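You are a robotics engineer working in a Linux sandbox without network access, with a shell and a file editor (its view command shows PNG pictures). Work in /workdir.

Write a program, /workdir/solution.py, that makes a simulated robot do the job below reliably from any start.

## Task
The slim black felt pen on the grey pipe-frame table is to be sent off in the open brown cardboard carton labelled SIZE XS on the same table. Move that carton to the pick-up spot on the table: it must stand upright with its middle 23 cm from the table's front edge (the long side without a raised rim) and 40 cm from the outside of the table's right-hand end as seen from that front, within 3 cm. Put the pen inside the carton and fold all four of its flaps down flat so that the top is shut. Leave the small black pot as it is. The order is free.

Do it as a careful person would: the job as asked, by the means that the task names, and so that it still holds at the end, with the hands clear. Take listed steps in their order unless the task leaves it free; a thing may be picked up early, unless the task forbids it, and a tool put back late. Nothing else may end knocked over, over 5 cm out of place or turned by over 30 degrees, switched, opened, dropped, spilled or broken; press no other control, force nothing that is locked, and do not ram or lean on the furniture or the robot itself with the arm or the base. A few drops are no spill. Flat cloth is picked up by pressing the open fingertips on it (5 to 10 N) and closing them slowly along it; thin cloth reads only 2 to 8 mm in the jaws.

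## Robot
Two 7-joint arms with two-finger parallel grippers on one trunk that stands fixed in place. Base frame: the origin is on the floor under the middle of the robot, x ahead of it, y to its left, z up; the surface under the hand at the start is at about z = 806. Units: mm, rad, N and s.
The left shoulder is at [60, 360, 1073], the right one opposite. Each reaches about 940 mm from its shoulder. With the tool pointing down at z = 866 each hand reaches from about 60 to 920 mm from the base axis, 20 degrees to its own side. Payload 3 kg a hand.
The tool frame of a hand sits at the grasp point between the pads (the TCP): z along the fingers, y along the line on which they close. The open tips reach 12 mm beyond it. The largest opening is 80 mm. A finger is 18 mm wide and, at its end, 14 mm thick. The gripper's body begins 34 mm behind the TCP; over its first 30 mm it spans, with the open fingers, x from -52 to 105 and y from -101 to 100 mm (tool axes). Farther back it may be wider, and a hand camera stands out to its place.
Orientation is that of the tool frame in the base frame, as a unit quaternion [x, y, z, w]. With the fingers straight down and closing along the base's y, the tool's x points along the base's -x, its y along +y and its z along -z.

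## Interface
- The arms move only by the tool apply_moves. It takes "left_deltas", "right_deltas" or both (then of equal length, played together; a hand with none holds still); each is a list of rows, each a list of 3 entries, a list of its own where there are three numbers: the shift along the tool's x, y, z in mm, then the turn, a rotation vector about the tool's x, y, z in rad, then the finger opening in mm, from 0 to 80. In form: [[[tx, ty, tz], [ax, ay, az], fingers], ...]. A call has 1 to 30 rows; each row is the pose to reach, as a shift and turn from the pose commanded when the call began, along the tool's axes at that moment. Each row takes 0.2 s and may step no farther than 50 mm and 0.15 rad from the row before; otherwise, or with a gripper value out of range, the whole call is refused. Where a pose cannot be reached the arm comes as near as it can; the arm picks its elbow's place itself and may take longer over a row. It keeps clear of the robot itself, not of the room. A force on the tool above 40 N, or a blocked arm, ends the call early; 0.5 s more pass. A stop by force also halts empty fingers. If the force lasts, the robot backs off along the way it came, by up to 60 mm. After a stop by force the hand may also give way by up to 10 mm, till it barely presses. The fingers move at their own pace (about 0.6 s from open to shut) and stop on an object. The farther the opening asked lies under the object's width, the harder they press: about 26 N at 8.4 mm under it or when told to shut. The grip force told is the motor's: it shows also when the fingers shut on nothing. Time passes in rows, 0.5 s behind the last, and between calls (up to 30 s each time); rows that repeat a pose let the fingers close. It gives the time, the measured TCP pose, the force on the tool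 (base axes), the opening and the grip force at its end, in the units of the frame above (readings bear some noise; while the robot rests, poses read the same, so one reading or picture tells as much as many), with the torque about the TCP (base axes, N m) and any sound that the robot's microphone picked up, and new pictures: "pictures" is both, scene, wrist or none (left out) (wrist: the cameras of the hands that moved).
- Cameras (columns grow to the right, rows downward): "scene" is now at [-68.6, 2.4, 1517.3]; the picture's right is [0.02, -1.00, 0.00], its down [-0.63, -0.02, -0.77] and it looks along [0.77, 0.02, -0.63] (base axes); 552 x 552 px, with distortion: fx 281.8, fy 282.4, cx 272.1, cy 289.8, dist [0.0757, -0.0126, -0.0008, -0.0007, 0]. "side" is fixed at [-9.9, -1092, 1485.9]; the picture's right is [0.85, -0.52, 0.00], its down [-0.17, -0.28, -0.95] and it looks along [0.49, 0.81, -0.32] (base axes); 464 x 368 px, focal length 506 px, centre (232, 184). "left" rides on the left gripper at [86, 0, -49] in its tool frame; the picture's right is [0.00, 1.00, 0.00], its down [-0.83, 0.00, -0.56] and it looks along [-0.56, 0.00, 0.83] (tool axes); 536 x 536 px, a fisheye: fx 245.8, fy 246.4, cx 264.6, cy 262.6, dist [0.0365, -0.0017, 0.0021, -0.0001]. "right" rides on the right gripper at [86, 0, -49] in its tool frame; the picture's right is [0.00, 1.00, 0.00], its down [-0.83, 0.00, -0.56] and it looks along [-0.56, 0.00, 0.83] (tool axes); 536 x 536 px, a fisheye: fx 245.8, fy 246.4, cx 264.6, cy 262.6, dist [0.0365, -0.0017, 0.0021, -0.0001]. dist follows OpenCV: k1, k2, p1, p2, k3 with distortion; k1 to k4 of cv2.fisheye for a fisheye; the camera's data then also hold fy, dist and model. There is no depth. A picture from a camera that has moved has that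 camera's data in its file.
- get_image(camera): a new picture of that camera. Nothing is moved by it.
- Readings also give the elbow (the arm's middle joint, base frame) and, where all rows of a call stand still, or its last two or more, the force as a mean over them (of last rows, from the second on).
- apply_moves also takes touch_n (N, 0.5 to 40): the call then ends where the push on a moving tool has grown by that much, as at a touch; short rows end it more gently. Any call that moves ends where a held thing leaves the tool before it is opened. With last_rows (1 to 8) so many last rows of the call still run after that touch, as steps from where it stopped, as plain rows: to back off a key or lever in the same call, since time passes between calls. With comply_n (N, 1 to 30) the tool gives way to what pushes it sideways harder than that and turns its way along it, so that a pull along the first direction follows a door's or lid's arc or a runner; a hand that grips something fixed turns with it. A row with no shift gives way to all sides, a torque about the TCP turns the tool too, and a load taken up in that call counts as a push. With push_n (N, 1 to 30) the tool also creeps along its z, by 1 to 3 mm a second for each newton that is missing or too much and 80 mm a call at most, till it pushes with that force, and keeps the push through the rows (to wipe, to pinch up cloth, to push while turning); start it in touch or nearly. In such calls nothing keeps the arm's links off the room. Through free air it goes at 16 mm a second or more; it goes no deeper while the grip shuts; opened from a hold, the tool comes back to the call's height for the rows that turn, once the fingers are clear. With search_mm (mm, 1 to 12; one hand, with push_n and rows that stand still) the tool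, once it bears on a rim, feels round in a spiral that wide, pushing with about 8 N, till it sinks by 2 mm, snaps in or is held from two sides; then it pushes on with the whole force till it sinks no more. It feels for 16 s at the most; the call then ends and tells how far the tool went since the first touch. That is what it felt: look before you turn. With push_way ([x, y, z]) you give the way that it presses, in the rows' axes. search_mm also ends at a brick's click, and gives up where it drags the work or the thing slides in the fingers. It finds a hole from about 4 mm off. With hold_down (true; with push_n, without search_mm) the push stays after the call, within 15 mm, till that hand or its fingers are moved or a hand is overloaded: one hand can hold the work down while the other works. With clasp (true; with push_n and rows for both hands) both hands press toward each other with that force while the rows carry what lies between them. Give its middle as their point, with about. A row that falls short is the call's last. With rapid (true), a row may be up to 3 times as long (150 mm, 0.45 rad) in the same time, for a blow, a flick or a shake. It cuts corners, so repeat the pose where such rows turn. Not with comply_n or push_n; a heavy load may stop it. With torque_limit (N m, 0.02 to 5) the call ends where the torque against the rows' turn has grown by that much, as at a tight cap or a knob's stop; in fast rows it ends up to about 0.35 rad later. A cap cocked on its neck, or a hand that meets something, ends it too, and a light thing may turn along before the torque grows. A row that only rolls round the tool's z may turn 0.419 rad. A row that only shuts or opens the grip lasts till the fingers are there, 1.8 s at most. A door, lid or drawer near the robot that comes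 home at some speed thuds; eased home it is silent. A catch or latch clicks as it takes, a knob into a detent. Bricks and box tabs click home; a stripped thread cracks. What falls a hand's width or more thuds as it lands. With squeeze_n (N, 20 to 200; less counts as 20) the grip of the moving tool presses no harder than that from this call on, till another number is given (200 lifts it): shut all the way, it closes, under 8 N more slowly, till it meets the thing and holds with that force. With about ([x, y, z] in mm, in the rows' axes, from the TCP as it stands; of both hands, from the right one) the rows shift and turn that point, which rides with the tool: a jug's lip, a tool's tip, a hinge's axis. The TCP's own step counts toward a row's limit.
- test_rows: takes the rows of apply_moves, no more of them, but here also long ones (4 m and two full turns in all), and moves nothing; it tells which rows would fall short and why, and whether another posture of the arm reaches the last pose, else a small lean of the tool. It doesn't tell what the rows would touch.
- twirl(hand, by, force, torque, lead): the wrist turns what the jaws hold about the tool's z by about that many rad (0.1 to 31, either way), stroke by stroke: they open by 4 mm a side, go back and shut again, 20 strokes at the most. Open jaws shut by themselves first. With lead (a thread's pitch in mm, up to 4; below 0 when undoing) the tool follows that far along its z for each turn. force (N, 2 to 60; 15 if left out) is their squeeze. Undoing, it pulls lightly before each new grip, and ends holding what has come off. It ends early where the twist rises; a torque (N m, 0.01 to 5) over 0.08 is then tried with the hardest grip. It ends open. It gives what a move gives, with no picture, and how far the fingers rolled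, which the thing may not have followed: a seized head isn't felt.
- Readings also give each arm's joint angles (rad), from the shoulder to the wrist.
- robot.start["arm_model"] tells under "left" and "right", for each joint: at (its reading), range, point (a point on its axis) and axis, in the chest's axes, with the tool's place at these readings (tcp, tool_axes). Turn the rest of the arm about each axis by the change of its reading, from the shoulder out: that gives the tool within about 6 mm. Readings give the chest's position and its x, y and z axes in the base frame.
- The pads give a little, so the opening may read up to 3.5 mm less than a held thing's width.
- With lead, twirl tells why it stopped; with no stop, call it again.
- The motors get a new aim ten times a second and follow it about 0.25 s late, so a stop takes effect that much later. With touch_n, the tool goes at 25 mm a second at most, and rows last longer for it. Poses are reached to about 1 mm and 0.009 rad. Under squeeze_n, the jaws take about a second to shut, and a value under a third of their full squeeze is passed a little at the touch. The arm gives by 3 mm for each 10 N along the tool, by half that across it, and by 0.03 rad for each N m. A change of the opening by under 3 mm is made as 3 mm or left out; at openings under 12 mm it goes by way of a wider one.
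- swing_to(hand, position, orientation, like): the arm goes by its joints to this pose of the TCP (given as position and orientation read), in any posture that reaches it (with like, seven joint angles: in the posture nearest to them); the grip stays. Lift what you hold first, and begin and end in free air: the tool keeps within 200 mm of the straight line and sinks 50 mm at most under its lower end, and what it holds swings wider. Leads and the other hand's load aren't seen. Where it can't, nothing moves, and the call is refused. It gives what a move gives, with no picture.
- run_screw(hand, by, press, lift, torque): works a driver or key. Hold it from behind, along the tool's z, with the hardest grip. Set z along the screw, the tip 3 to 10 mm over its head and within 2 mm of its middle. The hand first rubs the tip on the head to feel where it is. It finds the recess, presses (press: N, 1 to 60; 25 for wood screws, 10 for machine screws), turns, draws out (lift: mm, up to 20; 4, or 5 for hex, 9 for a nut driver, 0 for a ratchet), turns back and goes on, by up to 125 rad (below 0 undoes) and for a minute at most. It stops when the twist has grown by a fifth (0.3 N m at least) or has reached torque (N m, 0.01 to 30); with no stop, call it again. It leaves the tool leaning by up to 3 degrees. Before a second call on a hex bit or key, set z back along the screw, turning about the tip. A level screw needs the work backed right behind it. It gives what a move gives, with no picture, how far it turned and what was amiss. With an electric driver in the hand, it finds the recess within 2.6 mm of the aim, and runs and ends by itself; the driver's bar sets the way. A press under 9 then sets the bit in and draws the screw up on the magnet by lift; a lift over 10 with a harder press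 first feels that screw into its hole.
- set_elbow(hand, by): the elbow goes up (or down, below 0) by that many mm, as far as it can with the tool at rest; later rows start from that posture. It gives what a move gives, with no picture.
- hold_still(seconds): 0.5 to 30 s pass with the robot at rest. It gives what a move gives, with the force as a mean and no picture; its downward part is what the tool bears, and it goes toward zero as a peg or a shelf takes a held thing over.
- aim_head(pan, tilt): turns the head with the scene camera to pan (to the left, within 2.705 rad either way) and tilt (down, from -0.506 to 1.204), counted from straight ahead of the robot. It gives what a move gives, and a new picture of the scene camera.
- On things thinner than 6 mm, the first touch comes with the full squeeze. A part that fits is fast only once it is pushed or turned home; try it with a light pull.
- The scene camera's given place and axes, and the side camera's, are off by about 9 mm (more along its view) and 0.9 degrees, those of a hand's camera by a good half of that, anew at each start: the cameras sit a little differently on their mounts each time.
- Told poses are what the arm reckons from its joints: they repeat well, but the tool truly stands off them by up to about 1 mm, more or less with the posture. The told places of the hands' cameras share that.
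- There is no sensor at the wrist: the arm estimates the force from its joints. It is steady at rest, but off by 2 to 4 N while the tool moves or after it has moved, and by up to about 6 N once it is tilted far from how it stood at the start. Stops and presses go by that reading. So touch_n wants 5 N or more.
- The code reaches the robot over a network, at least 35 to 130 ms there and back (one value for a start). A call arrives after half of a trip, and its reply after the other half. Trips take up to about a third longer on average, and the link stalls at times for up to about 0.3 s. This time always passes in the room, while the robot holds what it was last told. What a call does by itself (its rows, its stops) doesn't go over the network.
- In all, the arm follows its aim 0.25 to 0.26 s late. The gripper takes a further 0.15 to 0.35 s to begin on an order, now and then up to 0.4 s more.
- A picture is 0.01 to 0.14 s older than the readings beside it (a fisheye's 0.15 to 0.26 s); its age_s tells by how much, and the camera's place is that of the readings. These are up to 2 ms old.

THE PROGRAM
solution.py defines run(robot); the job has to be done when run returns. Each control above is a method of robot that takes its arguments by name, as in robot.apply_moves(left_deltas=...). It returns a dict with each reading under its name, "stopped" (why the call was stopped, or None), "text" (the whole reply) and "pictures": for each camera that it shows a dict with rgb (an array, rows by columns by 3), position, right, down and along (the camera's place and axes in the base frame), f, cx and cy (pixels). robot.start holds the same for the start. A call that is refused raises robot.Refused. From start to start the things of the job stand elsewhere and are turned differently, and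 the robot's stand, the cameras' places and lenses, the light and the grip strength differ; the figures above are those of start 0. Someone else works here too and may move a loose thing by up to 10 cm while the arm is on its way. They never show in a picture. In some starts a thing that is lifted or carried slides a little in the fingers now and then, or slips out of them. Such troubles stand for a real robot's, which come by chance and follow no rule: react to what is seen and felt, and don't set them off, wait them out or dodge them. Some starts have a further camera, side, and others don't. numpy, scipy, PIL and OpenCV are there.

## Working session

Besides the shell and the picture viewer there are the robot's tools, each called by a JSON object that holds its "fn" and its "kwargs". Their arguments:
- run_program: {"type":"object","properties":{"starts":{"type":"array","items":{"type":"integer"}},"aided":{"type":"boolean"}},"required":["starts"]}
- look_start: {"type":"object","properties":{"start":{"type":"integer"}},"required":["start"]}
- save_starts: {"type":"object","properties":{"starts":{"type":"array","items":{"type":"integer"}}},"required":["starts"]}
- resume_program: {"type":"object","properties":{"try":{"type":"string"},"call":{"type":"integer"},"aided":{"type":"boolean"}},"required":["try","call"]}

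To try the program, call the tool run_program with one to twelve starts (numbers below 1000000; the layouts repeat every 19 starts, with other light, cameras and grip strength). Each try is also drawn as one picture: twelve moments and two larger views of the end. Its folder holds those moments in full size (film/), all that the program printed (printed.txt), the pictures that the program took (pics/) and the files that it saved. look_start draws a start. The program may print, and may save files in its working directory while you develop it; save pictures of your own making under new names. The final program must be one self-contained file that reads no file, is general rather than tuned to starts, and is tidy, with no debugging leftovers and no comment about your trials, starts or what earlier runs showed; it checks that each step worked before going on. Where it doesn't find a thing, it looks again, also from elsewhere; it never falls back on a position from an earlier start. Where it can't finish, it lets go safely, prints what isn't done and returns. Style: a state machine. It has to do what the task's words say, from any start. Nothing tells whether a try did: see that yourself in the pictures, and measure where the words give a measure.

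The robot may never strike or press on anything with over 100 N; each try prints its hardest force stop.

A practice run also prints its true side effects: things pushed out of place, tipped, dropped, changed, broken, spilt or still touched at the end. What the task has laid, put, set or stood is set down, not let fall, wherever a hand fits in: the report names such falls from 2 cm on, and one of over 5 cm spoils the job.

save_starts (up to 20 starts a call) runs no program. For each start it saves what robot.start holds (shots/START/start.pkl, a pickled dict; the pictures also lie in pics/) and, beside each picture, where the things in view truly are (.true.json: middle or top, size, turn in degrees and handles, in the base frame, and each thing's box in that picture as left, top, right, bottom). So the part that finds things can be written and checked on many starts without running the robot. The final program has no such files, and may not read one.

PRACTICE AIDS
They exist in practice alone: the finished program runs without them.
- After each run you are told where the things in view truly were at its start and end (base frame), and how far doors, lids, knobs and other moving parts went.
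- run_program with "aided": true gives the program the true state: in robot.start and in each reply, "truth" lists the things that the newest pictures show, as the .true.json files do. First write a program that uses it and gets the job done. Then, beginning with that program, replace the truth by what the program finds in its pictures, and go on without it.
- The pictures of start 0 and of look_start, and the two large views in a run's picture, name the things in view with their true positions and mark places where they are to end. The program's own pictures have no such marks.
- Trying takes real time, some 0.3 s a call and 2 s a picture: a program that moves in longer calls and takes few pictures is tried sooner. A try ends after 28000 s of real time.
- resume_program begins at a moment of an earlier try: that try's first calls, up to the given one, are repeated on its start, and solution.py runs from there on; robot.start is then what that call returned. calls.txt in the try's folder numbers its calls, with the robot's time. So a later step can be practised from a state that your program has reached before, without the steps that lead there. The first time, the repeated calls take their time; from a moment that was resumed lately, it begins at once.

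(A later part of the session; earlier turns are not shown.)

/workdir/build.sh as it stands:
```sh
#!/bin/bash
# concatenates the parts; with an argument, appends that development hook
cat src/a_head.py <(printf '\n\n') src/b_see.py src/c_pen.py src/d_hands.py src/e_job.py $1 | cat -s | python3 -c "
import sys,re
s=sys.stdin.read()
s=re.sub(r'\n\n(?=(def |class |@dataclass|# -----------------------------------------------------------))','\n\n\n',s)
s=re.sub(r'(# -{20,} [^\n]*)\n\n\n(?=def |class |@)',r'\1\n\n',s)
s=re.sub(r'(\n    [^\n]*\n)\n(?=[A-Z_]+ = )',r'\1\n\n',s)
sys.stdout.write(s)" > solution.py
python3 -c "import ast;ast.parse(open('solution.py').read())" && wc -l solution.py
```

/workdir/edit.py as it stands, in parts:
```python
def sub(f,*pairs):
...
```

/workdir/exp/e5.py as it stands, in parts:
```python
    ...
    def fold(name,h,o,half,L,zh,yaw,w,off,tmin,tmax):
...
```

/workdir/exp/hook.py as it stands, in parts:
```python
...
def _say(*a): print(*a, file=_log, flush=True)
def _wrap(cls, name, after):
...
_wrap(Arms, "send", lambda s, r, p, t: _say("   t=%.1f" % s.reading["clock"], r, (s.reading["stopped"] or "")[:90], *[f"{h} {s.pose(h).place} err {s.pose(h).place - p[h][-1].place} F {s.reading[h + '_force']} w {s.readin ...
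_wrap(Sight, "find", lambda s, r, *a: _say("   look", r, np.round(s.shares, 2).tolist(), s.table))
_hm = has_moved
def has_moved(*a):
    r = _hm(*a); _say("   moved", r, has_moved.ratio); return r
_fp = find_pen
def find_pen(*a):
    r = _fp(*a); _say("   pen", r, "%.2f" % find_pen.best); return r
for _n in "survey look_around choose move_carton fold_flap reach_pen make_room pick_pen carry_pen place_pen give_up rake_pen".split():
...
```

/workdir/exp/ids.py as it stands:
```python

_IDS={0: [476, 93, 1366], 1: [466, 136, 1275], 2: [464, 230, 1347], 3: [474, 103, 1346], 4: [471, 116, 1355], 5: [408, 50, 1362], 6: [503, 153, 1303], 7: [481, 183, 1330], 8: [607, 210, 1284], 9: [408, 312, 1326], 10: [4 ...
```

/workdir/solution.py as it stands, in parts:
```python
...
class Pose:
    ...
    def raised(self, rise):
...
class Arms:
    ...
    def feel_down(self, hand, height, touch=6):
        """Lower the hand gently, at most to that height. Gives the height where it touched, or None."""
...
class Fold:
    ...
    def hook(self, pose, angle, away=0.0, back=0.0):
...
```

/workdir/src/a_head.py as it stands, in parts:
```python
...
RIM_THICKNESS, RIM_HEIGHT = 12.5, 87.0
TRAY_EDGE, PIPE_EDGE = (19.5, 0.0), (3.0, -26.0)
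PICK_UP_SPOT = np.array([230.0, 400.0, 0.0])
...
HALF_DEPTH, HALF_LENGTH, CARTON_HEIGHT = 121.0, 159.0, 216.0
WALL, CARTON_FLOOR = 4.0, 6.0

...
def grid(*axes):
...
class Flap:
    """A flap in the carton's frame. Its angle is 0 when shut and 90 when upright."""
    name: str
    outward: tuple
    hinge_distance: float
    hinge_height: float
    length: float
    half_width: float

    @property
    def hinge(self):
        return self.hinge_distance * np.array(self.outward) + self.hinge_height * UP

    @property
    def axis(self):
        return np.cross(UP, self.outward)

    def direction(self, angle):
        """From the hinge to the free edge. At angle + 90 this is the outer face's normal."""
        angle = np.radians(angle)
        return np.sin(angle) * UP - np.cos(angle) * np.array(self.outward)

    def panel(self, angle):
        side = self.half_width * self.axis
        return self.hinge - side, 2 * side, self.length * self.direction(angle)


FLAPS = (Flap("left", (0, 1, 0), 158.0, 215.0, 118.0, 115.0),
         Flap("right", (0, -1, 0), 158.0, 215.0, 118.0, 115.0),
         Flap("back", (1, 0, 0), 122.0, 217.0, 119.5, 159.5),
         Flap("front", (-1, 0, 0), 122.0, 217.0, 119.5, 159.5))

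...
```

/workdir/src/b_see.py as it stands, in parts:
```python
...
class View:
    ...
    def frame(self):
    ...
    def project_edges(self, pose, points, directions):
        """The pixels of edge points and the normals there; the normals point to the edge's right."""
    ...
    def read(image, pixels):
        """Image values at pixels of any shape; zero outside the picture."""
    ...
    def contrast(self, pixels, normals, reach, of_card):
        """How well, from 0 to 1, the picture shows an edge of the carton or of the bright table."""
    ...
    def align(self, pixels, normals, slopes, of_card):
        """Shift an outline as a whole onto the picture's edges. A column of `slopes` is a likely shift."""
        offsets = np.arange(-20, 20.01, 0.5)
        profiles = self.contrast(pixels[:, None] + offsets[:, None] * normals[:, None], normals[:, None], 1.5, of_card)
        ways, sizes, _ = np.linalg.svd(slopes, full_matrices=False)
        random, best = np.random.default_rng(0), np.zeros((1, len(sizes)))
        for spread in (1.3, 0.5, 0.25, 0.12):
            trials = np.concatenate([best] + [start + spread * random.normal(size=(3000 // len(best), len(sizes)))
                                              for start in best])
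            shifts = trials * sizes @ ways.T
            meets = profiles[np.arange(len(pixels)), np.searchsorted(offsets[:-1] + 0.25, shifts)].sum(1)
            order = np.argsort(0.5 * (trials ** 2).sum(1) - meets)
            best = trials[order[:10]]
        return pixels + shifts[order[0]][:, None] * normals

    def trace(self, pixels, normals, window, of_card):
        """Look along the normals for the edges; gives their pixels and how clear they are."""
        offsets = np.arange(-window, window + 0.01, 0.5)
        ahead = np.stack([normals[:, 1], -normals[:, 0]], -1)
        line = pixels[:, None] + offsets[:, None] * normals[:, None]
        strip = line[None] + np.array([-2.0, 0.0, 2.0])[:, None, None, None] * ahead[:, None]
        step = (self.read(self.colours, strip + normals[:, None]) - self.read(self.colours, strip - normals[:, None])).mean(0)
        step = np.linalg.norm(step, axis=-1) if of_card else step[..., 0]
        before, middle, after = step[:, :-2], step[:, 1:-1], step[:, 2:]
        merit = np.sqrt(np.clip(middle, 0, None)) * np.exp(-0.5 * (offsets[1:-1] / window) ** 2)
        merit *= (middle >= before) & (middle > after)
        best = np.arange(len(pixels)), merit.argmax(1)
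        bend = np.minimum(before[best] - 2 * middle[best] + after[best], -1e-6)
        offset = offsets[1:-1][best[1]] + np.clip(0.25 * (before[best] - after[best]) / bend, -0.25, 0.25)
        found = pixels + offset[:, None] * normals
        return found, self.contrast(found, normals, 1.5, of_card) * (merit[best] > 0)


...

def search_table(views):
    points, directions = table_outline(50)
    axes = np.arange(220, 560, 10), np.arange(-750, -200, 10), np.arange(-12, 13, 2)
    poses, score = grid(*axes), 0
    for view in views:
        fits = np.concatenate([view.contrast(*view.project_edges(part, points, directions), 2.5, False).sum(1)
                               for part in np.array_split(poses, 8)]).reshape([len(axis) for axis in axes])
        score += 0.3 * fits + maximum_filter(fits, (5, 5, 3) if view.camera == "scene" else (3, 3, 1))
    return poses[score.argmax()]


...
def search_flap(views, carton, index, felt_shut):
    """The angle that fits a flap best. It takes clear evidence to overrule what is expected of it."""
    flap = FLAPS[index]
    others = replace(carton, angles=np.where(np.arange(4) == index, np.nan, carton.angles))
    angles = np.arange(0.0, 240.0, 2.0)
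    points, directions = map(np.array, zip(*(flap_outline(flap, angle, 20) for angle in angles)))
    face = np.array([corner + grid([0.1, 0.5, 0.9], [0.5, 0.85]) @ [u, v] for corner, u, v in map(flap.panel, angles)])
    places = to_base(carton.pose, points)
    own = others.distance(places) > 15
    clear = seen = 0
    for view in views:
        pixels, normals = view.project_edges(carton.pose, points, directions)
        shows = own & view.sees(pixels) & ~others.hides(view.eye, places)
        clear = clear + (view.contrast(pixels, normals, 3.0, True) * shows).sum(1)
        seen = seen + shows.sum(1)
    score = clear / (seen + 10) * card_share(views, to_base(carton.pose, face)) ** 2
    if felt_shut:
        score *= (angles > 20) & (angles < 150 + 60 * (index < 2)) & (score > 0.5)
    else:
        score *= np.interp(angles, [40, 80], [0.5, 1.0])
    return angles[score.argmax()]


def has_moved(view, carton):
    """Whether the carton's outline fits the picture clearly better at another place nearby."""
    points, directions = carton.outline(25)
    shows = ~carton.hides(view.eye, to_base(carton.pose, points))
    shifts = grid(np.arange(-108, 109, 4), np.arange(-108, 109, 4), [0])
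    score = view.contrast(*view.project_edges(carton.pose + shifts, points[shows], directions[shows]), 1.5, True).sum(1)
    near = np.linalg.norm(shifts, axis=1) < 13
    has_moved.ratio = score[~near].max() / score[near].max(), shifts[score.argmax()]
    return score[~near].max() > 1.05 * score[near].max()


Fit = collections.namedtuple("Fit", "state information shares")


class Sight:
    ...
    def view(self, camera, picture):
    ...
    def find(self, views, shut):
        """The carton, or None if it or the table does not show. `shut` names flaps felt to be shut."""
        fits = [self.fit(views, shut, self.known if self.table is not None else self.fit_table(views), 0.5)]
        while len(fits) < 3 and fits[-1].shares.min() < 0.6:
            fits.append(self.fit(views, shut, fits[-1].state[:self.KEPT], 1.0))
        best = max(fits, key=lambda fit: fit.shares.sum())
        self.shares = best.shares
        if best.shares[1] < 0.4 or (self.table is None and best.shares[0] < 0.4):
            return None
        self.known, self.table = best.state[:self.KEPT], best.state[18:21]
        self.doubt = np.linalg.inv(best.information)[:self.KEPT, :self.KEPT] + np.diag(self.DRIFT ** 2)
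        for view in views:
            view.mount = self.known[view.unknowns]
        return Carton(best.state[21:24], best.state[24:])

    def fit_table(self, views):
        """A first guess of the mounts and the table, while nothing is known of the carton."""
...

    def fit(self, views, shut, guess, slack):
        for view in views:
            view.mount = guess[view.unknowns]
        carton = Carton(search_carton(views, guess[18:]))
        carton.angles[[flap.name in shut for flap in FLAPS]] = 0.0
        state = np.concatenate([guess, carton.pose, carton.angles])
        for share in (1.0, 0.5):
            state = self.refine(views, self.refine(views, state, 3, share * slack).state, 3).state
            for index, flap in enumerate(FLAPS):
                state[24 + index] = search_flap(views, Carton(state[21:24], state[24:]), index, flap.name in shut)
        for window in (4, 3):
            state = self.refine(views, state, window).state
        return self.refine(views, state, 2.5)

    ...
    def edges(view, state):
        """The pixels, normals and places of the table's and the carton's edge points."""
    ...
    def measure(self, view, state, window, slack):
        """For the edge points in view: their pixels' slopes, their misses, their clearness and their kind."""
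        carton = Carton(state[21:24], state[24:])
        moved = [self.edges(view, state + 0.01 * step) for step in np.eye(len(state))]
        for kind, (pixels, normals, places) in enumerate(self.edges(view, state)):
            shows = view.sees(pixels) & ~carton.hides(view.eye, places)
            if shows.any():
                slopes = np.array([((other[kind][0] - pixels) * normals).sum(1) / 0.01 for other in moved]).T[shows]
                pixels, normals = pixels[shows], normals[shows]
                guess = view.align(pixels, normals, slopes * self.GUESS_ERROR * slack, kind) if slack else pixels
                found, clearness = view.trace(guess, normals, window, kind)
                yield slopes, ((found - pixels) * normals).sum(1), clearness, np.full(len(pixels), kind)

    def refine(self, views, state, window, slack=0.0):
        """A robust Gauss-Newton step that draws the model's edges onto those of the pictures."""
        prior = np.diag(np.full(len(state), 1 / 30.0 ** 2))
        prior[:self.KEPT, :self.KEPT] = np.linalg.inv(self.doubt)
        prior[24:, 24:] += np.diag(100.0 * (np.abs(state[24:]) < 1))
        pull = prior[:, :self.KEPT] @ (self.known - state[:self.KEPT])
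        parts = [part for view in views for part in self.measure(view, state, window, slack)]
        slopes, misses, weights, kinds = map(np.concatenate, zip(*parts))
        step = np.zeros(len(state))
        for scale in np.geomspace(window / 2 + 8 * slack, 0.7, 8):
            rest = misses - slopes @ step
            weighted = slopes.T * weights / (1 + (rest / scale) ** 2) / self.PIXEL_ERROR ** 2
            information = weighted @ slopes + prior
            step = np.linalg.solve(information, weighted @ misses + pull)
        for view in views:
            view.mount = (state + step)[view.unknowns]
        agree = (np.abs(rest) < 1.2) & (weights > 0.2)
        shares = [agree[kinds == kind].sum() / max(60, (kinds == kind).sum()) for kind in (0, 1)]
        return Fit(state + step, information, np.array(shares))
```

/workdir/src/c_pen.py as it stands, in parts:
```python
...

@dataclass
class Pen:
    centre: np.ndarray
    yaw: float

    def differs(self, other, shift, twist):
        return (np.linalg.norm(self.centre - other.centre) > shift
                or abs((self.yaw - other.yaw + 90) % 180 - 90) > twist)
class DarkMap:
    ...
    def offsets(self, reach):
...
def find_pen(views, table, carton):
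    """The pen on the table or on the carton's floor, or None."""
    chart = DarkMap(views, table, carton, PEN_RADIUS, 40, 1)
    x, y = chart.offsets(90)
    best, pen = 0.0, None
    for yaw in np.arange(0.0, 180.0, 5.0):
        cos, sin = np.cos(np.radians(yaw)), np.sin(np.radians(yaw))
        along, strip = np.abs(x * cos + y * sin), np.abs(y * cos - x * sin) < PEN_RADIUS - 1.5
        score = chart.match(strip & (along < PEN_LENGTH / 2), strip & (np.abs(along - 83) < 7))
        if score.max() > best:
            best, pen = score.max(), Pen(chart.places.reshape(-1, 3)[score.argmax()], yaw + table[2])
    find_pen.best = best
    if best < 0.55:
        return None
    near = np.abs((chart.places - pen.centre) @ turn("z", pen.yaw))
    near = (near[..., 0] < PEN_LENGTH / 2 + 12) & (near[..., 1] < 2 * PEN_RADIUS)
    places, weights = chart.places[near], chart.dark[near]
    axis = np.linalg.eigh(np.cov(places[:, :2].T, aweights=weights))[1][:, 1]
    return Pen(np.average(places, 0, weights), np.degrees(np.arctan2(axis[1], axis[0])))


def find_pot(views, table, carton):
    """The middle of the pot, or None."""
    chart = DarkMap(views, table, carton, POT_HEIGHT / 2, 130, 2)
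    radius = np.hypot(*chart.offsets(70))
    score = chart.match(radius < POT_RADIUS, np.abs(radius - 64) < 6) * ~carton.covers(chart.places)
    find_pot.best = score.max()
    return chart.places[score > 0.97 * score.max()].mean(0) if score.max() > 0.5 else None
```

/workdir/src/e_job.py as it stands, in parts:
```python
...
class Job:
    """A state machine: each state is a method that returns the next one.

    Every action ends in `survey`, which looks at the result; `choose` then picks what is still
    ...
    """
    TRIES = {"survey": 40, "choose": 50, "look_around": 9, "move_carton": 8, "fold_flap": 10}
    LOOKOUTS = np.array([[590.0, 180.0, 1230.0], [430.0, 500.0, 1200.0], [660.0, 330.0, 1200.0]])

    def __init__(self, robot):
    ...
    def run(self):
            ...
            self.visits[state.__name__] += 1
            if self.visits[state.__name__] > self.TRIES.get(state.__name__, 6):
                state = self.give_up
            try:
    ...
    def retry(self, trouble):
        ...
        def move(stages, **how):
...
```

```bash
cd /workdir && python3 - <<'EOF'
from edit import sub
sub('src/a_head.py',
'WALL, CARTON_FLOOR = 4.0, 6.0','CARTON_FLOOR = 6.0',
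'TRAY_EDGE, PIPE_EDGE = (19.5, 0.0), (3.0, -26.0)','TRAY_EDGE, PIPE_EDGE = (19.5, 0.0), (3.0, -26.0)  # x and z of the two edges that show at the front',
'''    half_width: float

''','''    half_width: float
    springs_back_to: float

''',
'158.0, 215.0, 118.0, 115.0),\n         Flap("right", (0, -1, 0), 158.0, 215.0, 118.0, 115.0),','158.0, 215.0, 118.0, 115.0, 210.0),\n         Flap("right", (0, -1, 0), 158.0, 215.0, 118.0, 115.0, 210.0),',
'122.0, 217.0, 119.5, 159.5),\n','122.0, 217.0, 119.5, 159.5, 150.0),\n','122.0, 217.0, 119.5, 159.5))','122.0, 217.0, 119.5, 159.5, 150.0))',
'''    """A flap in the carton's frame. Its angle is 0 when shut and 90 when upright."""''','''    """A flap in the carton's frame. Its angle is 0 when shut and 90 when upright."""''')
sub('src/a_head.py','springs_back_to: float','widest_angle: float')
sub('src/b_see.py',
'(angles < 150 + 60 * (index < 2))','(angles < flap.widest_angle)',
'''    has_moved.ratio = score[~near].max() / score[near].max(), shifts[score.argmax()]
''','',
'''    score = view.contrast(*view.project_edges(carton.pose + shifts, points[shows], directions[shows]), 1.5, True).sum(1)
''','''    pixels, normals = view.project_edges(carton.pose + shifts, points[shows], directions[shows])
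    score = view.contrast(pixels, normals, 1.5, True).sum(1)
''',
'''        self.shares = best.shares
''','',
'''def search_table(views):
''','''def search_table(views):
    """The best pose on a grid. Each camera may disagree with it by as much as its mount can be off."""
''',
'''Fit = collections.namedtuple("Fit", "state information shares")
''','''@dataclass
class Fit:
    """The unknowns, how well they are known, and the shares of the table's and the carton's edges that agree."""
    state: np.ndarray
    information: np.ndarray
    shares: np.ndarray
''',
'''        fits = [self.fit(views, shut, self.known if self.table is not None else self.fit_table(views), 0.5)]
''','''        guess = self.fit_table(views) if self.table is None else self.known
        fits = [self.fit(views, shut, guess, 0.5)]
''',
'''    def fit(self, views, shut, guess, slack):
''','''    def fit(self, views, shut, guess, slack):
        """Search for the carton and its flaps, and fit everything. `slack` scales the guess's likely error."""
''',
'''        for share in (1.0, 0.5):
            state = self.refine(views, self.refine(views, state, 3, share * slack).state, 3).state
''','''        for leeway in (slack, slack / 2):
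            state = self.refine(views, state, 3, leeway).state
            state = self.refine(views, state, 3).state
''',
'''        """For the edge points in view: their pixels' slopes, their misses, their clearness and their kind."""
''','''        """For the edge points in view: how they move with the unknowns, their misses, clearness and owner."""
''',
'''        for kind, (pixels, normals, places) in enumerate(self.edges(view, state)):
''','''        for of_card, (pixels, normals, places) in enumerate(self.edges(view, state)):
''',
'''                slopes = np.array([((other[kind][0] - pixels) * normals).sum(1) / 0.01 for other in moved]).T[shows]
                pixels, normals = pixels[shows], normals[shows]
                guess = view.align(pixels, normals, slopes * self.GUESS_ERROR * slack, kind) if slack else pixels
                found, clearness = view.trace(guess, normals, window, kind)
                yield slopes, ((found - pixels) * normals).sum(1), clearness, np.full(len(pixels), kind)
''','''                slopes = np.array([((other[of_card][0] - pixels) * normals).sum(1) / 0.01 for other in moved]).T
                slopes, pixels, normals = slopes[shows], pixels[shows], normals[shows]
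                guess = view.align(pixels, normals, slopes * self.GUESS_ERROR * slack, of_card) if slack else pixels
                found, clearness = view.trace(guess, normals, window, of_card)
                yield slopes, ((found - pixels) * normals).sum(1), clearness, np.full(len(pixels), of_card)
''',
'slopes, misses, weights, kinds = map','slopes, misses, weights, owners = map',
'[agree[kinds == kind].sum() / max(60, (kinds == kind).sum()) for kind in (0, 1)]','[agree[owners == owner].sum() / max(60, (owners == owner).sum()) for owner in (0, 1)]',
'''        step = (self.read(self.colours, strip + normals[:, None]) - self.read(self.colours, strip - normals[:, None])).mean(0)
''','''        inner, outer = (self.read(self.colours, strip + side * normals[:, None]).mean(0) for side in (1, -1))
        step = np.linalg.norm(inner - outer, axis=-1) if of_card else (inner - outer)[..., 0]
''',
'''        step = np.linalg.norm(step, axis=-1) if of_card else step[..., 0]
''','',
'''        profiles = self.contrast(pixels[:, None] + offsets[:, None] * normals[:, None], normals[:, None], 1.5, of_card)
''','''        lines = pixels[:, None] + offsets[:, None] * normals[:, None]
        profiles = self.contrast(lines, normals[:, None], 1.5, of_card)
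''')
sub('src/c_pen.py','    find_pen.best = best\n','','    find_pot.best = score.max()\n','')
sub('src/e_job.py',
'''    TRIES = {"survey": 40, "choose": 50, "look_around": 9, "move_carton": 8, "fold_flap": 10}
''','''    TRIES = {"survey": 60, "choose": 70, "look_around": 9, "move_carton": 8, "make_room": 3}
''','self.TRIES.get(state.__name__, 6)','self.TRIES.get(state.__name__, 12)',
'''        touched = arms.move(step=15, **{hand: way + [flat.raised(65), flat.raised(9)]}) and \\
            arms.feel_down(hand, flat.place[2] - 8)
        if not touched or touched > flat.place[2] + 5:
''','''        if not arms.move(step=15, **{hand: way + [flat.raised(65), flat.raised(9)]}):
            return self.retry(f"the hand did not get down to the {fold.flap.name} flap")
        touched = arms.feel_down(hand, flat.place[2] - 8)
        if touched is None or touched > flat.place[2] + 5:
''')
h=open('exp/hook.py').read()
h=h.replace('np.round(s.shares, 2).tolist()','np.round(s.last.shares, 2).tolist()').replace('_say("   moved", r, has_moved.ratio)','_say("   moved", r)').replace('_say("   pen", r, "%.2f" % find_pen.best)','_say("   pen", r)')
h=h.replace('_wrap(Sight, "find"','_wrap(Sight, "fit", lambda s, r, *a: setattr(s, "last", r))\n_wrap(Sight, "find"')
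open('exp/hook.py','w').write(h)
EOF
./build.sh; awk 'length>120{print FILENAME": "FNR": "length}' solution.py; python3 -m pyflakes solution.py 2>&1 | head; python3 - <<'EOF'
import re
s=open('/workdir/solution.py').read()
for n in set(re.findall(r'\b[A-Z][A-Z_]{2,}\b',s))|set(re.findall(r'def (\w+)',s)):
    if len(re.findall(r'\b'+n+r'\b',s))<2: print('once:',n)
EOF
```

```text
1016 solution.py
python3.13: No module named pyflakes
once: BORDER_CONSTANT
once: MORPH_BLACKHAT
once: INTER_LINEAR
```

```bash
cd /workdir && ./build.sh "exp/hook.py exp/ids.py exp/stage.py"
```

```text
1069 solution.py
```

{"fn": "run_program", "kwargs": {"starts": [1,6], "aided": true}}

```text
start 1: the program ran to its end; ended at 202 s after 97 calls; force stops 0; side effects: none; picture: runs/019_start1/film.png
truly, at the start (base frame, mm): packing carton middle [591.0, -145.0, 913.0], turned -90.0 degrees; pipe table top [630.0, -170.0, 806.0], turned -90.0 degrees; slim felt pen middle [553.0, 447.0, 813.0], turned -176.0 degrees; left flap middle [591.0, 69.0, 1003.0], turned to 198.1 degrees (shut 0.0, open 112.0); right flap middle [591.0, -359.0, 1003.0], turned to 198.1 degrees (shut 0.0, open 112.0); front flap middle [444.0, -145.0, 1076.0], turned to 114.0 degrees (shut 0.0, open 112.0); back flap middle [738.0, -145.0, 1076.0], turned to 114.0 degrees (shut 0.0, open 112.0)
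truly, at the end (base frame, mm): packing carton middle [629.0, -49.0, 913.0], turned -90.0 degrees; slim felt pen middle [639.0, -9.0, 819.0], turned -179.0 degrees; left flap middle [629.0, 51.0, 1019.0], turned to -0.0 degrees (shut 0.0, open 112.0); right flap middle [630.0, -148.0, 1019.0], turned to -0.0 degrees (shut 0.0, open 112.0); front flap middle [568.0, -49.0, 1023.0], turned to -0.0 degrees (shut 0.0, open 112.0); back flap middle [690.0, -48.0, 1023.0], turned to -0.0 degrees (shut 0.0, open 112.0)
truly, parts that move: left flap turns from 0 (shut) to 112 (open) degrees: 198.1 at the start, -0 to 198.2 on the way, -0 at the end; right flap turns from 0 (shut) to 112 (open) degrees: 198.1 at the start, -0 to 198.4 on the way, -0 at the end; front flap turns from 0 (shut) to 112 (open) degrees: 114 at the start, -0 to 114.4 on the way, -0 at the end; back flap turns from 0 (shut) to 112 (open) degrees: 114 at the start, -0 to 114.3 on the way, -0 at the end
Done: the shut carton with the pen stands 1 mm from the pick-up spot.

start 6: the program ran to its end; ended at 212 s after 98 calls; force stops 0; side effects: none; picture: runs/019_start6/film.png
truly, at the start (base frame, mm): packing carton middle [560.0, -168.0, 913.0], turned -90.0 degrees; pipe table top [630.0, -170.0, 806.0], turned -90.0 degrees; slim felt pen middle [571.0, 517.0, 813.0], turned -170.0 degrees; left flap middle [560.0, 46.0, 1003.0], turned to 198.1 degrees (shut 0.0, open 112.0); right flap middle [560.0, -382.0, 1003.0], turned to 198.1 degrees (shut 0.0, open 112.0); front flap middle [413.0, -168.0, 1076.0], turned to 114.0 degrees (shut 0.0, open 112.0); back flap middle [707.0, -168.0, 1076.0], turned to 114.0 degrees (shut 0.0, open 112.0)
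truly, at the end (base frame, mm): packing carton middle [631.0, -52.0, 913.0], turned -90.0 degrees; slim felt pen middle [640.0, -16.0, 819.0], turned -180.0 degrees; left flap middle [631.0, 48.0, 1019.0], turned to -0.0 degrees (shut 0.0, open 112.0); right flap middle [632.0, -151.0, 1019.0], turned to -0.0 degrees (shut 0.0, open 112.0); front flap middle [570.0, -52.0, 1023.0], turned to -0.0 degrees (shut 0.0, open 112.0); back flap middle [692.0, -51.0, 1023.0], turned to -0.0 degrees (shut 0.0, open 112.0)
truly, parts that move: left flap turns from 0 (shut) to 112 (open) degrees: 198.1 at the start, -0 to 198.3 on the way, -0 at the end; right flap turns from 0 (shut) to 112 (open) degrees: 198.1 at the start, -0 to 198.4 on the way, -0 at the end; front flap turns from 0 (shut) to 112 (open) degrees: 114 at the start, -0 to 118 on the way, -0 at the end; back flap turns from 0 (shut) to 112 (open) degrees: 114 at the start, -0 to 114.3 on the way, -0 at the end
Done: the shut carton with the pen stands 3 mm from the pick-up spot.
```

```bash
cd /workdir && ./build.sh exp/hook.py && cp -r src src_v20
```

```text
1038 solution.py
```

{"fn": "run_program", "kwargs": {"starts": [58,59,60,61,62,63,64,65,66,67,68,69]}}

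```text
start 58: the program ran to its end; ended at 179 s after 84 calls; force stops 0; side effects: none; picture: runs/020_start58/film.png
truly, at the start (base frame, mm): packing carton middle [591.0, -145.0, 913.0], turned -90.0 degrees; pipe table top [630.0, -170.0, 806.0], turned -90.0 degrees; slim felt pen middle [553.0, 447.0, 813.0], turned -176.0 degrees; left flap middle [591.0, 69.0, 1003.0], turned to 198.1 degrees (shut 0.0, open 112.0); right flap middle [591.0, -359.0, 1003.0], turned to 198.1 degrees (shut 0.0, open 112.0); front flap middle [444.0, -145.0, 1076.0], turned to 114.0 degrees (shut 0.0, open 112.0); back flap middle [738.0, -145.0, 1076.0], turned to 114.0 degrees (shut 0.0, open 112.0)
truly, at the end (base frame, mm): packing carton middle [631.0, -55.0, 913.0], turned -90.0 degrees; slim felt pen middle [641.0, -17.0, 819.0], turned 180.0 degrees; left flap middle [632.0, 45.0, 1019.0], turned to -0.0 degrees (shut 0.0, open 112.0); right flap middle [631.0, -154.0, 1019.0], turned to -0.0 degrees (shut 0.0, open 112.0); front flap middle [570.0, -55.0, 1023.0], turned to -0.0 degrees (shut 0.0, open 112.0); back flap middle [692.0, -55.0, 1023.0], turned to -0.0 degrees (shut 0.0, open 112.0)
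truly, parts that move: left flap turns from 0 (shut) to 112 (open) degrees: 198.1 at the start, -0 to 198.3 on the way, -0 at the end; right flap turns from 0 (shut) to 112 (open) degrees: 198.1 at the start, -0 to 198.5 on the way, -0 at the end; front flap turns from 0 (shut) to 112 (open) degrees: 114 at the start, -0 to 121 on the way, -0 at the end; back flap turns from 0 (shut) to 112 (open) degrees: 114 at the start, -0 to 114.3 on the way, -0 at the end
Done: the shut carton with the pen stands 5 mm from the pick-up spot.

start 59: the program ran to its end; ended at 179 s after 84 calls; force stops 0; side effects: none; picture: runs/020_start59/film.png
truly, at the start (base frame, mm): packing carton middle [735.0, -35.0, 913.0], turned -90.0 degrees; pipe table top [630.0, -170.0, 806.0], turned -90.0 degrees; slim felt pen middle [670.0, 390.0, 813.0], turned -50.0 degrees; left flap middle [735.0, 179.0, 1003.0], turned to 198.1 degrees (shut 0.0, open 112.0); right flap middle [735.0, -249.0, 1003.0], turned to 198.1 degrees (shut 0.0, open 112.0); front flap middle [588.0, -35.0, 1076.0], turned to 114.0 degrees (shut 0.0, open 112.0); back flap middle [882.0, -35.0, 1076.0], turned to 114.0 degrees (shut 0.0, open 112.0)
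truly, at the end (base frame, mm): packing carton middle [631.0, -51.0, 913.0], turned -90.0 degrees; pipe table top [630.0, -170.0, 806.0], turned -90.0 degrees; slim felt pen middle [642.0, -13.0, 819.0], turned 0.0 degrees; left flap middle [631.0, 48.0, 1019.0], turned to -0.0 degrees (shut 0.0, open 112.0); right flap middle [631.0, -151.0, 1019.0], turned to -0.0 degrees (shut 0.0, open 112.0); front flap middle [570.0, -51.0, 1023.0], turned to -0.0 degrees (shut 0.0, open 112.0); back flap middle [692.0, -51.0, 1023.0], turned to -0.0 degrees (shut 0.0, open 112.0)
truly, parts that move: left flap turns from 0 (shut) to 112 (open) degrees: 198.1 at the start, -0 to 198.3 on the way, -0 at the end; right flap turns from 0 (shut) to 112 (open) degrees: 198.1 at the start, -0 to 198.4 on the way, -0 at the end; front flap turns from 0 (shut) to 112 (open) degrees: 114 at the start, -0 to 118.6 on the way, -0 at the end; back flap turns from 0 (shut) to 112 (open) degrees: 114 at the start, -0 to 114.3 on the way, -0 at the end
Done: the shut carton with the pen stands 2 mm from the pick-up spot.

start 60: the program ran to its end; ended at 198 s after 94 calls; force stops 0; side effects: none; picture: runs/020_start60/film.png
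truly, at the start (base frame, mm): packing carton middle [674.0, -190.0, 913.0], turned -90.0 degrees; pipe table top [580.0, -220.0, 806.0], turned -90.0 degrees; slim felt pen middle [470.0, 324.0, 813.0], turned -80.0 degrees; left flap middle [674.0, 24.0, 1003.0], turned to 198.1 degrees (shut 0.0, open 112.0); right flap middle [674.0, -404.0, 1003.0], turned to 198.1 degrees (shut 0.0, open 112.0); front flap middle [527.0, -190.0, 1076.0], turned to 114.0 degrees (shut 0.0, open 112.0); back flap middle [821.0, -190.0, 1076.0], turned to 114.0 degrees (shut 0.0, open 112.0)
truly, at the end (base frame, mm): packing carton middle [580.0, -100.0, 913.0], turned -90.0 degrees; pipe table top [580.0, -220.0, 806.0], turned -90.0 degrees; slim felt pen middle [562.0, -63.0, 819.0], turned 180.0 degrees; left flap middle [580.0, -1.0, 1019.0], turned to -0.0 degrees (shut 0.0, open 112.0); right flap middle [579.0, -200.0, 1019.0], turned to -0.0 degrees (shut 0.0, open 112.0); front flap middle [519.0, -100.0, 1023.0], turned to -0.0 degrees (shut 0.0, open 112.0); back flap middle [641.0, -100.0, 1023.0], turned to -0.0 degrees (shut 0.0, open 112.0)
truly, parts that move: left flap turns from 0 (shut) to 112 (open) degrees: 198.1 at the start, -0 to 198.2 on the way, -0 at the end; right flap turns from 0 (shut) to 112 (open) degrees: 198.1 at the start, -0 to 198.4 on the way, -0 at the end; front flap turns from 0 (shut) to 112 (open) degrees: 114 at the start, -0 to 114.4 on the way, -0 at the end; back flap turns from 0 (shut) to 112 (open) degrees: 114 at the start, -0 to 114.3 on the way, -0 at the end
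Looking again, as the pen is not where it was.
Done: the shut carton with the pen stands 2 mm from the pick-up spot.

start 61: the program ran to its end; ended at 206 s after 97 calls; force stops 0; side effects: none; picture: runs/020_start61/film.png
truly, at the start (base frame, mm): packing carton middle [578.0, -180.0, 913.0], turned -90.0 degrees; pipe table top [630.0, -220.0, 806.0], turned -90.0 degrees; slim felt pen middle [642.0, 395.0, 813.0], turned 38.0 degrees; left flap middle [578.0, 34.0, 1003.0], turned to 198.1 degrees (shut 0.0, open 112.0); right flap middle [578.0, -394.0, 1003.0], turned to 198.1 degrees (shut 0.0, open 112.0); front flap middle [431.0, -180.0, 1076.0], turned to 114.0 degrees (shut 0.0, open 112.0); back flap middle [725.0, -180.0, 1076.0], turned to 114.0 degrees (shut 0.0, open 112.0)
truly, at the end (base frame, mm): packing carton middle [627.0, -103.0, 913.0], turned -90.0 degrees; slim felt pen middle [639.0, -67.0, 819.0], turned 0.0 degrees; left flap middle [628.0, -3.0, 1019.0], turned to -0.0 degrees (shut 0.0, open 112.0); right flap middle [627.0, -202.0, 1019.0], turned to -0.0 degrees (shut 0.0, open 112.0); front flap middle [566.0, -103.0, 1023.0], turned to -0.0 degrees (shut 0.0, open 112.0); back flap middle [688.0, -103.0, 1023.0], turned to -0.0 degrees (shut 0.0, open 112.0)
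truly, parts that move: left flap turns from 0 (shut) to 112 (open) degrees: 198.1 at the start, -0 to 198.3 on the way, -0 at the end; right flap turns from 0 (shut) to 112 (open) degrees: 198.1 at the start, -0 to 198.5 on the way, -0 at the end; front flap turns from 0 (shut) to 112 (open) degrees: 114 at the start, -0 to 125 on the way, -0 at the end; back flap turns from 0 (shut) to 112 (open) degrees: 114 at the start, -0 to 114.4 on the way, -0 at the end
Looking again, as the pen slipped out of the fingers.
Done: the shut carton with the pen stands 4 mm from the pick-up spot.

start 62: the program ran to its end; ended at 244 s after 116 calls; force stops 0; side effects: none; picture: runs/020_start62/film.png
truly, at the start (base frame, mm): packing carton middle [554.0, -236.0, 913.0], turned -90.0 degrees; pipe table top [580.0, -220.0, 806.0], turned -90.0 degrees; slim felt pen middle [426.0, 532.0, 813.0], turned 40.0 degrees; left flap middle [554.0, -22.0, 1003.0], turned to 198.1 degrees (shut 0.0, open 112.0); right flap middle [554.0, -450.0, 1003.0], turned to 198.1 degrees (shut 0.0, open 112.0); front flap middle [407.0, -236.0, 1076.0], turned to 114.0 degrees (shut 0.0, open 112.0); back flap middle [701.0, -236.0, 1076.0], turned to 114.0 degrees (shut 0.0, open 112.0)
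truly, at the end (base frame, mm): packing carton middle [578.0, -109.0, 913.0], turned -90.0 degrees; pipe table top [580.0, -220.0, 806.0], turned -90.0 degrees; slim felt pen middle [426.0, 532.0, 813.0], turned 40.0 degrees; left flap middle [578.0, 104.0, 1002.0], turned to 198.2 degrees (shut 0.0, open 112.0); right flap middle [578.0, -323.0, 1002.0], turned to 198.2 degrees (shut 0.0, open 112.0); front flap middle [431.0, -109.0, 1076.0], turned to 114.1 degrees (shut 0.0, open 112.0); back flap middle [725.0, -109.0, 1076.0], turned to 114.1 degrees (shut 0.0, open 112.0)
truly, parts that move: left flap turns from 0 (shut) to 112 (open) degrees: 198.1 at the start, 198.1 to 198.2 on the way, 198.2 at the end; right flap turns from 0 (shut) to 112 (open) degrees: 198.1 at the start, 198.1 to 198.2 on the way, 198.2 at the end; front flap turns from 0 (shut) to 112 (open) degrees: 114 at the start, 114 to 114.1 on the way, 114.1 at the end; back flap turns from 0 (shut) to 112 (open) degrees: 114 at the start, 114 to 114.1 on the way, 114.1 at the end
Looking again, as the pen is not where it was.
Looking again, as the pen is not where it was.
Looking again, as the pen is not where it was.
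Looking again, as the pen is not where it was.
Looking again, as the pen is not where it was.
Looking again, as the pen is not where it was.
Looking again, as the pen is not where it was.
Looking again, as the pen is not where it was.
Looking again, as the pen is not where it was.
Looking again, as the pen is not where it was.
Looking again, as the pen is not where it was.
Looking again, as the pen is not where it was.
Not done: the pen is not in the carton; the left flap is not shut; the right flap is not shut; the back flap is not shut; the front flap is not shut.

start 63: the program ran to its end; ended at 276 s after 137 calls; force stops 0; side effects: felt pen was dropped, not set down; slim felt pen was let fall 7 cm into its place; picture: runs/020_start63/film.png
truly, at the start (base frame, mm): packing carton middle [560.0, -168.0, 913.0], turned -90.0 degrees; pipe table top [630.0, -170.0, 806.0], turned -90.0 degrees; slim felt pen middle [571.0, 517.0, 813.0], turned -170.0 degrees; left flap middle [560.0, 46.0, 1003.0], turned to 198.1 degrees (shut 0.0, open 112.0); right flap middle [560.0, -382.0, 1003.0], turned to 198.1 degrees (shut 0.0, open 112.0); front flap middle [413.0, -168.0, 1076.0], turned to 114.0 degrees (shut 0.0, open 112.0); back flap middle [707.0, -168.0, 1076.0], turned to 114.0 degrees (shut 0.0, open 112.0)
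truly, at the end (base frame, mm): packing carton middle [631.0, -55.0, 913.0], turned -90.0 degrees; pipe table top [630.0, -170.0, 806.0], turned -90.0 degrees; slim felt pen middle [640.0, 170.0, 813.0], turned 173.0 degrees; left flap middle [633.0, 108.0, 1078.0], turned to 95.7 degrees (shut 0.0, open 112.0); right flap middle [630.0, -269.0, 1002.0], turned to 198.3 degrees (shut 0.0, open 112.0); front flap middle [485.0, -54.0, 1076.0], turned to 114.1 degrees (shut 0.0, open 112.0); back flap middle [778.0, -56.0, 1076.0], turned to 114.1 degrees (shut 0.0, open 112.0)
truly, parts that move: left flap turns from 0 (shut) to 112 (open) degrees: 198.1 at the start, 95.7 to 198.2 on the way, 95.7 at the end; right flap turns from 0 (shut) to 112 (open) degrees: 198.1 at the start, 198.1 to 198.3 on the way, 198.3 at the end; front flap turns from 0 (shut) to 112 (open) degrees: 114 at the start, 114 to 114.1 on the way, 114.1 at the end; back flap turns from 0 (shut) to 112 (open) degrees: 114 at the start, 114 to 114.1 on the way, 114.1 at the end
Looking again, as the pen is not where it was.
Looking again, as the pen slipped out of the fingers.
Looking again, as the pen did not get over the carton.
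Looking again, as the pen did not get over the carton.
Looking again, as the pen did not get over the carton.
Looking again, as the pen did not get over the carton.
Looking again, as the pen did not get over the carton.
Looking again, as the pen did not get over the carton.
Looking again, as the pen did not get over the carton.
Looking again, as the pen did not get over the carton.
Looking again, as the pen did not get over the carton.
Looking again, as the pen did not get over the carton.
Not done: the pen is not in the carton; the left flap is not shut; the right flap is not shut; the back flap is not shut; the front flap is not shut.

start 64: the program ran to its end; ended at 177 s after 84 calls; force stops 0; side effects: none; picture: runs/020_start64/film.png
truly, at the start (base frame, mm): packing carton middle [698.0, -116.0, 913.0], turned -90.0 degrees; slim felt pen middle [535.0, 350.0, 813.0], turned -153.0 degrees; left flap middle [698.0, 98.0, 1003.0], turned to 198.1 degrees (shut 0.0, open 112.0); right flap middle [698.0, -330.0, 1003.0], turned to 198.1 degrees (shut 0.0, open 112.0); front flap middle [551.0, -116.0, 1076.0], turned to 114.0 degrees (shut 0.0, open 112.0); back flap middle [845.0, -116.0, 1076.0], turned to 114.0 degrees (shut 0.0, open 112.0)
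truly, at the end (base frame, mm): packing carton middle [640.0, -108.0, 913.0], turned -90.0 degrees; slim felt pen middle [650.0, -70.0, 819.0], turned -180.0 degrees; left flap middle [640.0, -8.0, 1019.0], turned to -0.0 degrees (shut 0.0, open 112.0); right flap middle [640.0, -207.0, 1019.0], turned to -0.0 degrees (shut 0.0, open 112.0); front flap middle [579.0, -108.0, 1023.0], turned to -0.0 degrees (shut 0.0, open 112.0); back flap middle [701.0, -108.0, 1023.0], turned to -0.0 degrees (shut 0.0, open 112.0)
truly, parts that move: left flap turns from 0 (shut) to 112 (open) degrees: 198.1 at the start, -0 to 198.3 on the way, -0 at the end; right flap turns from 0 (shut) to 112 (open) degrees: 198.1 at the start, -0 to 198.5 on the way, -0 at the end; front flap turns from 0 (shut) to 112 (open) degrees: 114 at the start, -0 to 127.8 on the way, -0 at the end; back flap turns from 0 (shut) to 112 (open) degrees: 114 at the start, -0 to 114.4 on the way, -0 at the end
Done: the shut carton with the pen stands 14 mm from the pick-up spot.

start 65: the program ran to its end; ended at 171 s after 84 calls; force stops 0; side effects: none; picture: runs/020_start65/film.png
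truly, at the start (base frame, mm): packing carton middle [495.0, -110.0, 913.0], turned -90.0 degrees; pipe table top [580.0, -170.0, 806.0], turned -90.0 degrees; slim felt pen middle [461.0, 398.0, 813.0], turned -56.0 degrees; left flap middle [495.0, 104.0, 1003.0], turned to 198.1 degrees (shut 0.0, open 112.0); right flap middle [495.0, -324.0, 1003.0], turned to 198.1 degrees (shut 0.0, open 112.0); front flap middle [348.0, -110.0, 1076.0], turned to 114.0 degrees (shut 0.0, open 112.0); back flap middle [642.0, -110.0, 1076.0], turned to 114.0 degrees (shut 0.0, open 112.0)
truly, at the end (base frame, mm): packing carton middle [576.0, -52.0, 913.0], turned -90.0 degrees; slim felt pen middle [586.0, -15.0, 819.0], turned 0.0 degrees; left flap middle [576.0, 48.0, 1019.0], turned to -0.0 degrees (shut 0.0, open 112.0); right flap middle [576.0, -151.0, 1019.0], turned to -0.0 degrees (shut 0.0, open 112.0); front flap middle [515.0, -52.0, 1023.0], turned to -0.0 degrees (shut 0.0, open 112.0); back flap middle [637.0, -52.0, 1023.0], turned to -0.0 degrees (shut 0.0, open 112.0)
truly, parts that move: left flap turns from 0 (shut) to 112 (open) degrees: 198.1 at the start, -0 to 198.2 on the way, -0 at the end; right flap turns from 0 (shut) to 112 (open) degrees: 198.1 at the start, -0 to 198.4 on the way, -0 at the end; front flap turns from 0 (shut) to 112 (open) degrees: 114 at the start, -0 to 114.3 on the way, -0 at the end; back flap turns from 0 (shut) to 112 (open) degrees: 114 at the start, -0 to 114.3 on the way, -0 at the end
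Done: the shut carton with the pen stands 4 mm from the pick-up spot.

start 66: the program ran to its end; ended at 213 s after 105 calls; force stops 0; side effects: none; picture: runs/020_start66/film.png
truly, at the start (base frame, mm): packing carton middle [534.0, 83.0, 913.0], turned -90.0 degrees; slim felt pen middle [638.0, 483.0, 813.0], turned 132.0 degrees; left flap middle [534.0, 297.0, 1003.0], turned to 198.1 degrees (shut 0.0, open 112.0); right flap middle [534.0, -131.0, 1003.0], turned to 198.1 degrees (shut 0.0, open 112.0); front flap middle [387.0, 83.0, 1076.0], turned to 114.0 degrees (shut 0.0, open 112.0); back flap middle [681.0, 83.0, 1076.0], turned to 114.0 degrees (shut 0.0, open 112.0)
truly, at the end (base frame, mm): packing carton middle [626.0, -2.0, 913.0], turned -90.0 degrees; slim felt pen middle [639.0, 36.0, 819.0], turned -180.0 degrees; left flap middle [626.0, 97.0, 1019.0], turned to -0.0 degrees (shut 0.0, open 112.0); right flap middle [627.0, -102.0, 1019.0], turned to -0.0 degrees (shut 0.0, open 112.0); front flap middle [565.0, -3.0, 1023.0], turned to -0.0 degrees (shut 0.0, open 112.0); back flap middle [687.0, -2.0, 1023.0], turned to -0.0 degrees (shut 0.0, open 112.0)
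truly, parts that move: left flap turns from 0 (shut) to 112 (open) degrees: 198.1 at the start, -0 to 198.2 on the way, -0 at the end; right flap turns from 0 (shut) to 112 (open) degrees: 198.1 at the start, -0 to 198.4 on the way, -0 at the end; front flap turns from 0 (shut) to 112 (open) degrees: 114 at the start, -0 to 114.3 on the way, -0 at the end; back flap turns from 0 (shut) to 112 (open) degrees: 114 at the start, -0 to 114.3 on the way, -0 at the end
Looking again, as the pen did not get over the carton.
Done: the shut carton with the pen stands 4 mm from the pick-up spot.

start 67: the program ran to its end; ended at 172 s after 84 calls; force stops 0; side effects: none; picture: runs/020_start67/film.png
truly, at the start (base frame, mm): packing carton middle [576.0, -100.0, 913.0], turned -90.0 degrees; pipe table top [630.0, -170.0, 806.0], turned -90.0 degrees; slim felt pen middle [577.0, 474.0, 813.0], turned -125.0 degrees; left flap middle [576.0, 114.0, 1003.0], turned to 198.1 degrees (shut 0.0, open 112.0); right flap middle [576.0, -314.0, 1003.0], turned to 198.1 degrees (shut 0.0, open 112.0); front flap middle [429.0, -100.0, 1076.0], turned to 114.0 degrees (shut 0.0, open 112.0); back flap middle [723.0, -100.0, 1076.0], turned to 114.0 degrees (shut 0.0, open 112.0)
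truly, at the end (base frame, mm): packing carton middle [624.0, -55.0, 913.0], turned -90.0 degrees; slim felt pen middle [635.0, -16.0, 819.0], turned 180.0 degrees; left flap middle [624.0, 45.0, 1019.0], turned to -0.0 degrees (shut 0.0, open 112.0); right flap middle [624.0, -154.0, 1019.0], turned to -0.0 degrees (shut 0.0, open 112.0); front flap middle [563.0, -55.0, 1023.0], turned to -0.0 degrees (shut 0.0, open 112.0); back flap middle [685.0, -55.0, 1023.0], turned to -0.0 degrees (shut 0.0, open 112.0)
truly, parts that move: left flap turns from 0 (shut) to 112 (open) degrees: 198.1 at the start, -0 to 198.3 on the way, -0 at the end; right flap turns from 0 (shut) to 112 (open) degrees: 198.1 at the start, -0 to 198.4 on the way, -0 at the end; front flap turns from 0 (shut) to 112 (open) degrees: 114 at the start, -0 to 117 on the way, -0 at the end; back flap turns from 0 (shut) to 112 (open) degrees: 114 at the start, -0 to 114.3 on the way, -0 at the end
Done: the shut carton with the pen stands 8 mm from the pick-up spot.

start 68: the program ran to its end; ended at 174 s after 83 calls; force stops 0; side effects: none; picture: runs/020_start68/film.png
truly, at the start (base frame, mm): packing carton middle [652.0, -225.0, 913.0], turned -90.0 degrees; slim felt pen middle [417.0, 441.0, 813.0], turned -153.0 degrees; left flap middle [652.0, -11.0, 1003.0], turned to 198.1 degrees (shut 0.0, open 112.0); right flap middle [652.0, -439.0, 1003.0], turned to 198.1 degrees (shut 0.0, open 112.0); front flap middle [505.0, -225.0, 1076.0], turned to 114.0 degrees (shut 0.0, open 112.0); back flap middle [799.0, -225.0, 1076.0], turned to 114.0 degrees (shut 0.0, open 112.0)
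truly, at the end (base frame, mm): packing carton middle [580.0, -51.0, 913.0], turned -90.0 degrees; slim felt pen middle [589.0, -13.0, 819.0], turned -180.0 degrees; left flap middle [580.0, 48.0, 1019.0], turned to -0.0 degrees (shut 0.0, open 112.0); right flap middle [580.0, -151.0, 1019.0], turned to -0.0 degrees (shut 0.0, open 112.0); front flap middle [519.0, -51.0, 1023.0], turned to -0.0 degrees (shut 0.0, open 112.0); back flap middle [641.0, -51.0, 1023.0], turned to -0.0 degrees (shut 0.0, open 112.0)
truly, parts that move: left flap turns from 0 (shut) to 112 (open) degrees: 198.1 at the start, -0 to 198.2 on the way, -0 at the end; right flap turns from 0 (shut) to 112 (open) degrees: 198.1 at the start, -0 to 198.4 on the way, -0 at the end; front flap turns from 0 (shut) to 112 (open) degrees: 114 at the start, -0 to 114.4 on the way, -0 at the end; back flap turns from 0 (shut) to 112 (open) degrees: 114 at the start, -0 to 114.3 on the way, -0 at the end
Done: the shut carton with the pen stands 1 mm from the pick-up spot.

start 69: the program ran to its end; ended at 217 s after 99 calls; force stops 0; side effects: none; picture: runs/020_start69/film.png
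truly, at the start (base frame, mm): packing carton middle [701.0, -252.0, 913.0], turned -90.0 degrees; slim felt pen middle [469.0, 339.0, 813.0], turned 96.0 degrees; left flap middle [701.0, -38.0, 1003.0], turned to 198.1 degrees (shut 0.0, open 112.0); right flap middle [701.0, -466.0, 1003.0], turned to 198.1 degrees (shut 0.0, open 112.0); front flap middle [554.0, -252.0, 1076.0], turned to 114.0 degrees (shut 0.0, open 112.0); back flap middle [848.0, -252.0, 1076.0], turned to 114.0 degrees (shut 0.0, open 112.0)
truly, at the end (base frame, mm): packing carton middle [629.0, -49.0, 913.0], turned -90.0 degrees; slim felt pen middle [639.0, -10.0, 819.0], turned -1.0 degrees; left flap middle [629.0, 51.0, 1019.0], turned to -0.0 degrees (shut 0.0, open 112.0); right flap middle [628.0, -148.0, 1019.0], turned to -0.0 degrees (shut 0.0, open 112.0); front flap middle [568.0, -48.0, 1023.0], turned to -0.0 degrees (shut 0.0, open 112.0); back flap middle [690.0, -49.0, 1023.0], turned to -0.0 degrees (shut 0.0, open 112.0)
truly, parts that move: left flap turns from 0 (shut) to 112 (open) degrees: 198.1 at the start, -0 to 198.3 on the way, -0 at the end; right flap turns from 0 (shut) to 112 (open) degrees: 198.1 at the start, -0 to 198.5 on the way, -0 at the end; front flap turns from 0 (shut) to 112 (open) degrees: 114 at the start, -0 to 117.4 on the way, -0 at the end; back flap turns from 0 (shut) to 112 (open) degrees: 114 at the start, -0 to 114.4 on the way, -0 at the end
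Done: the shut carton with the pen stands 1 mm from the pick-up spot.
```

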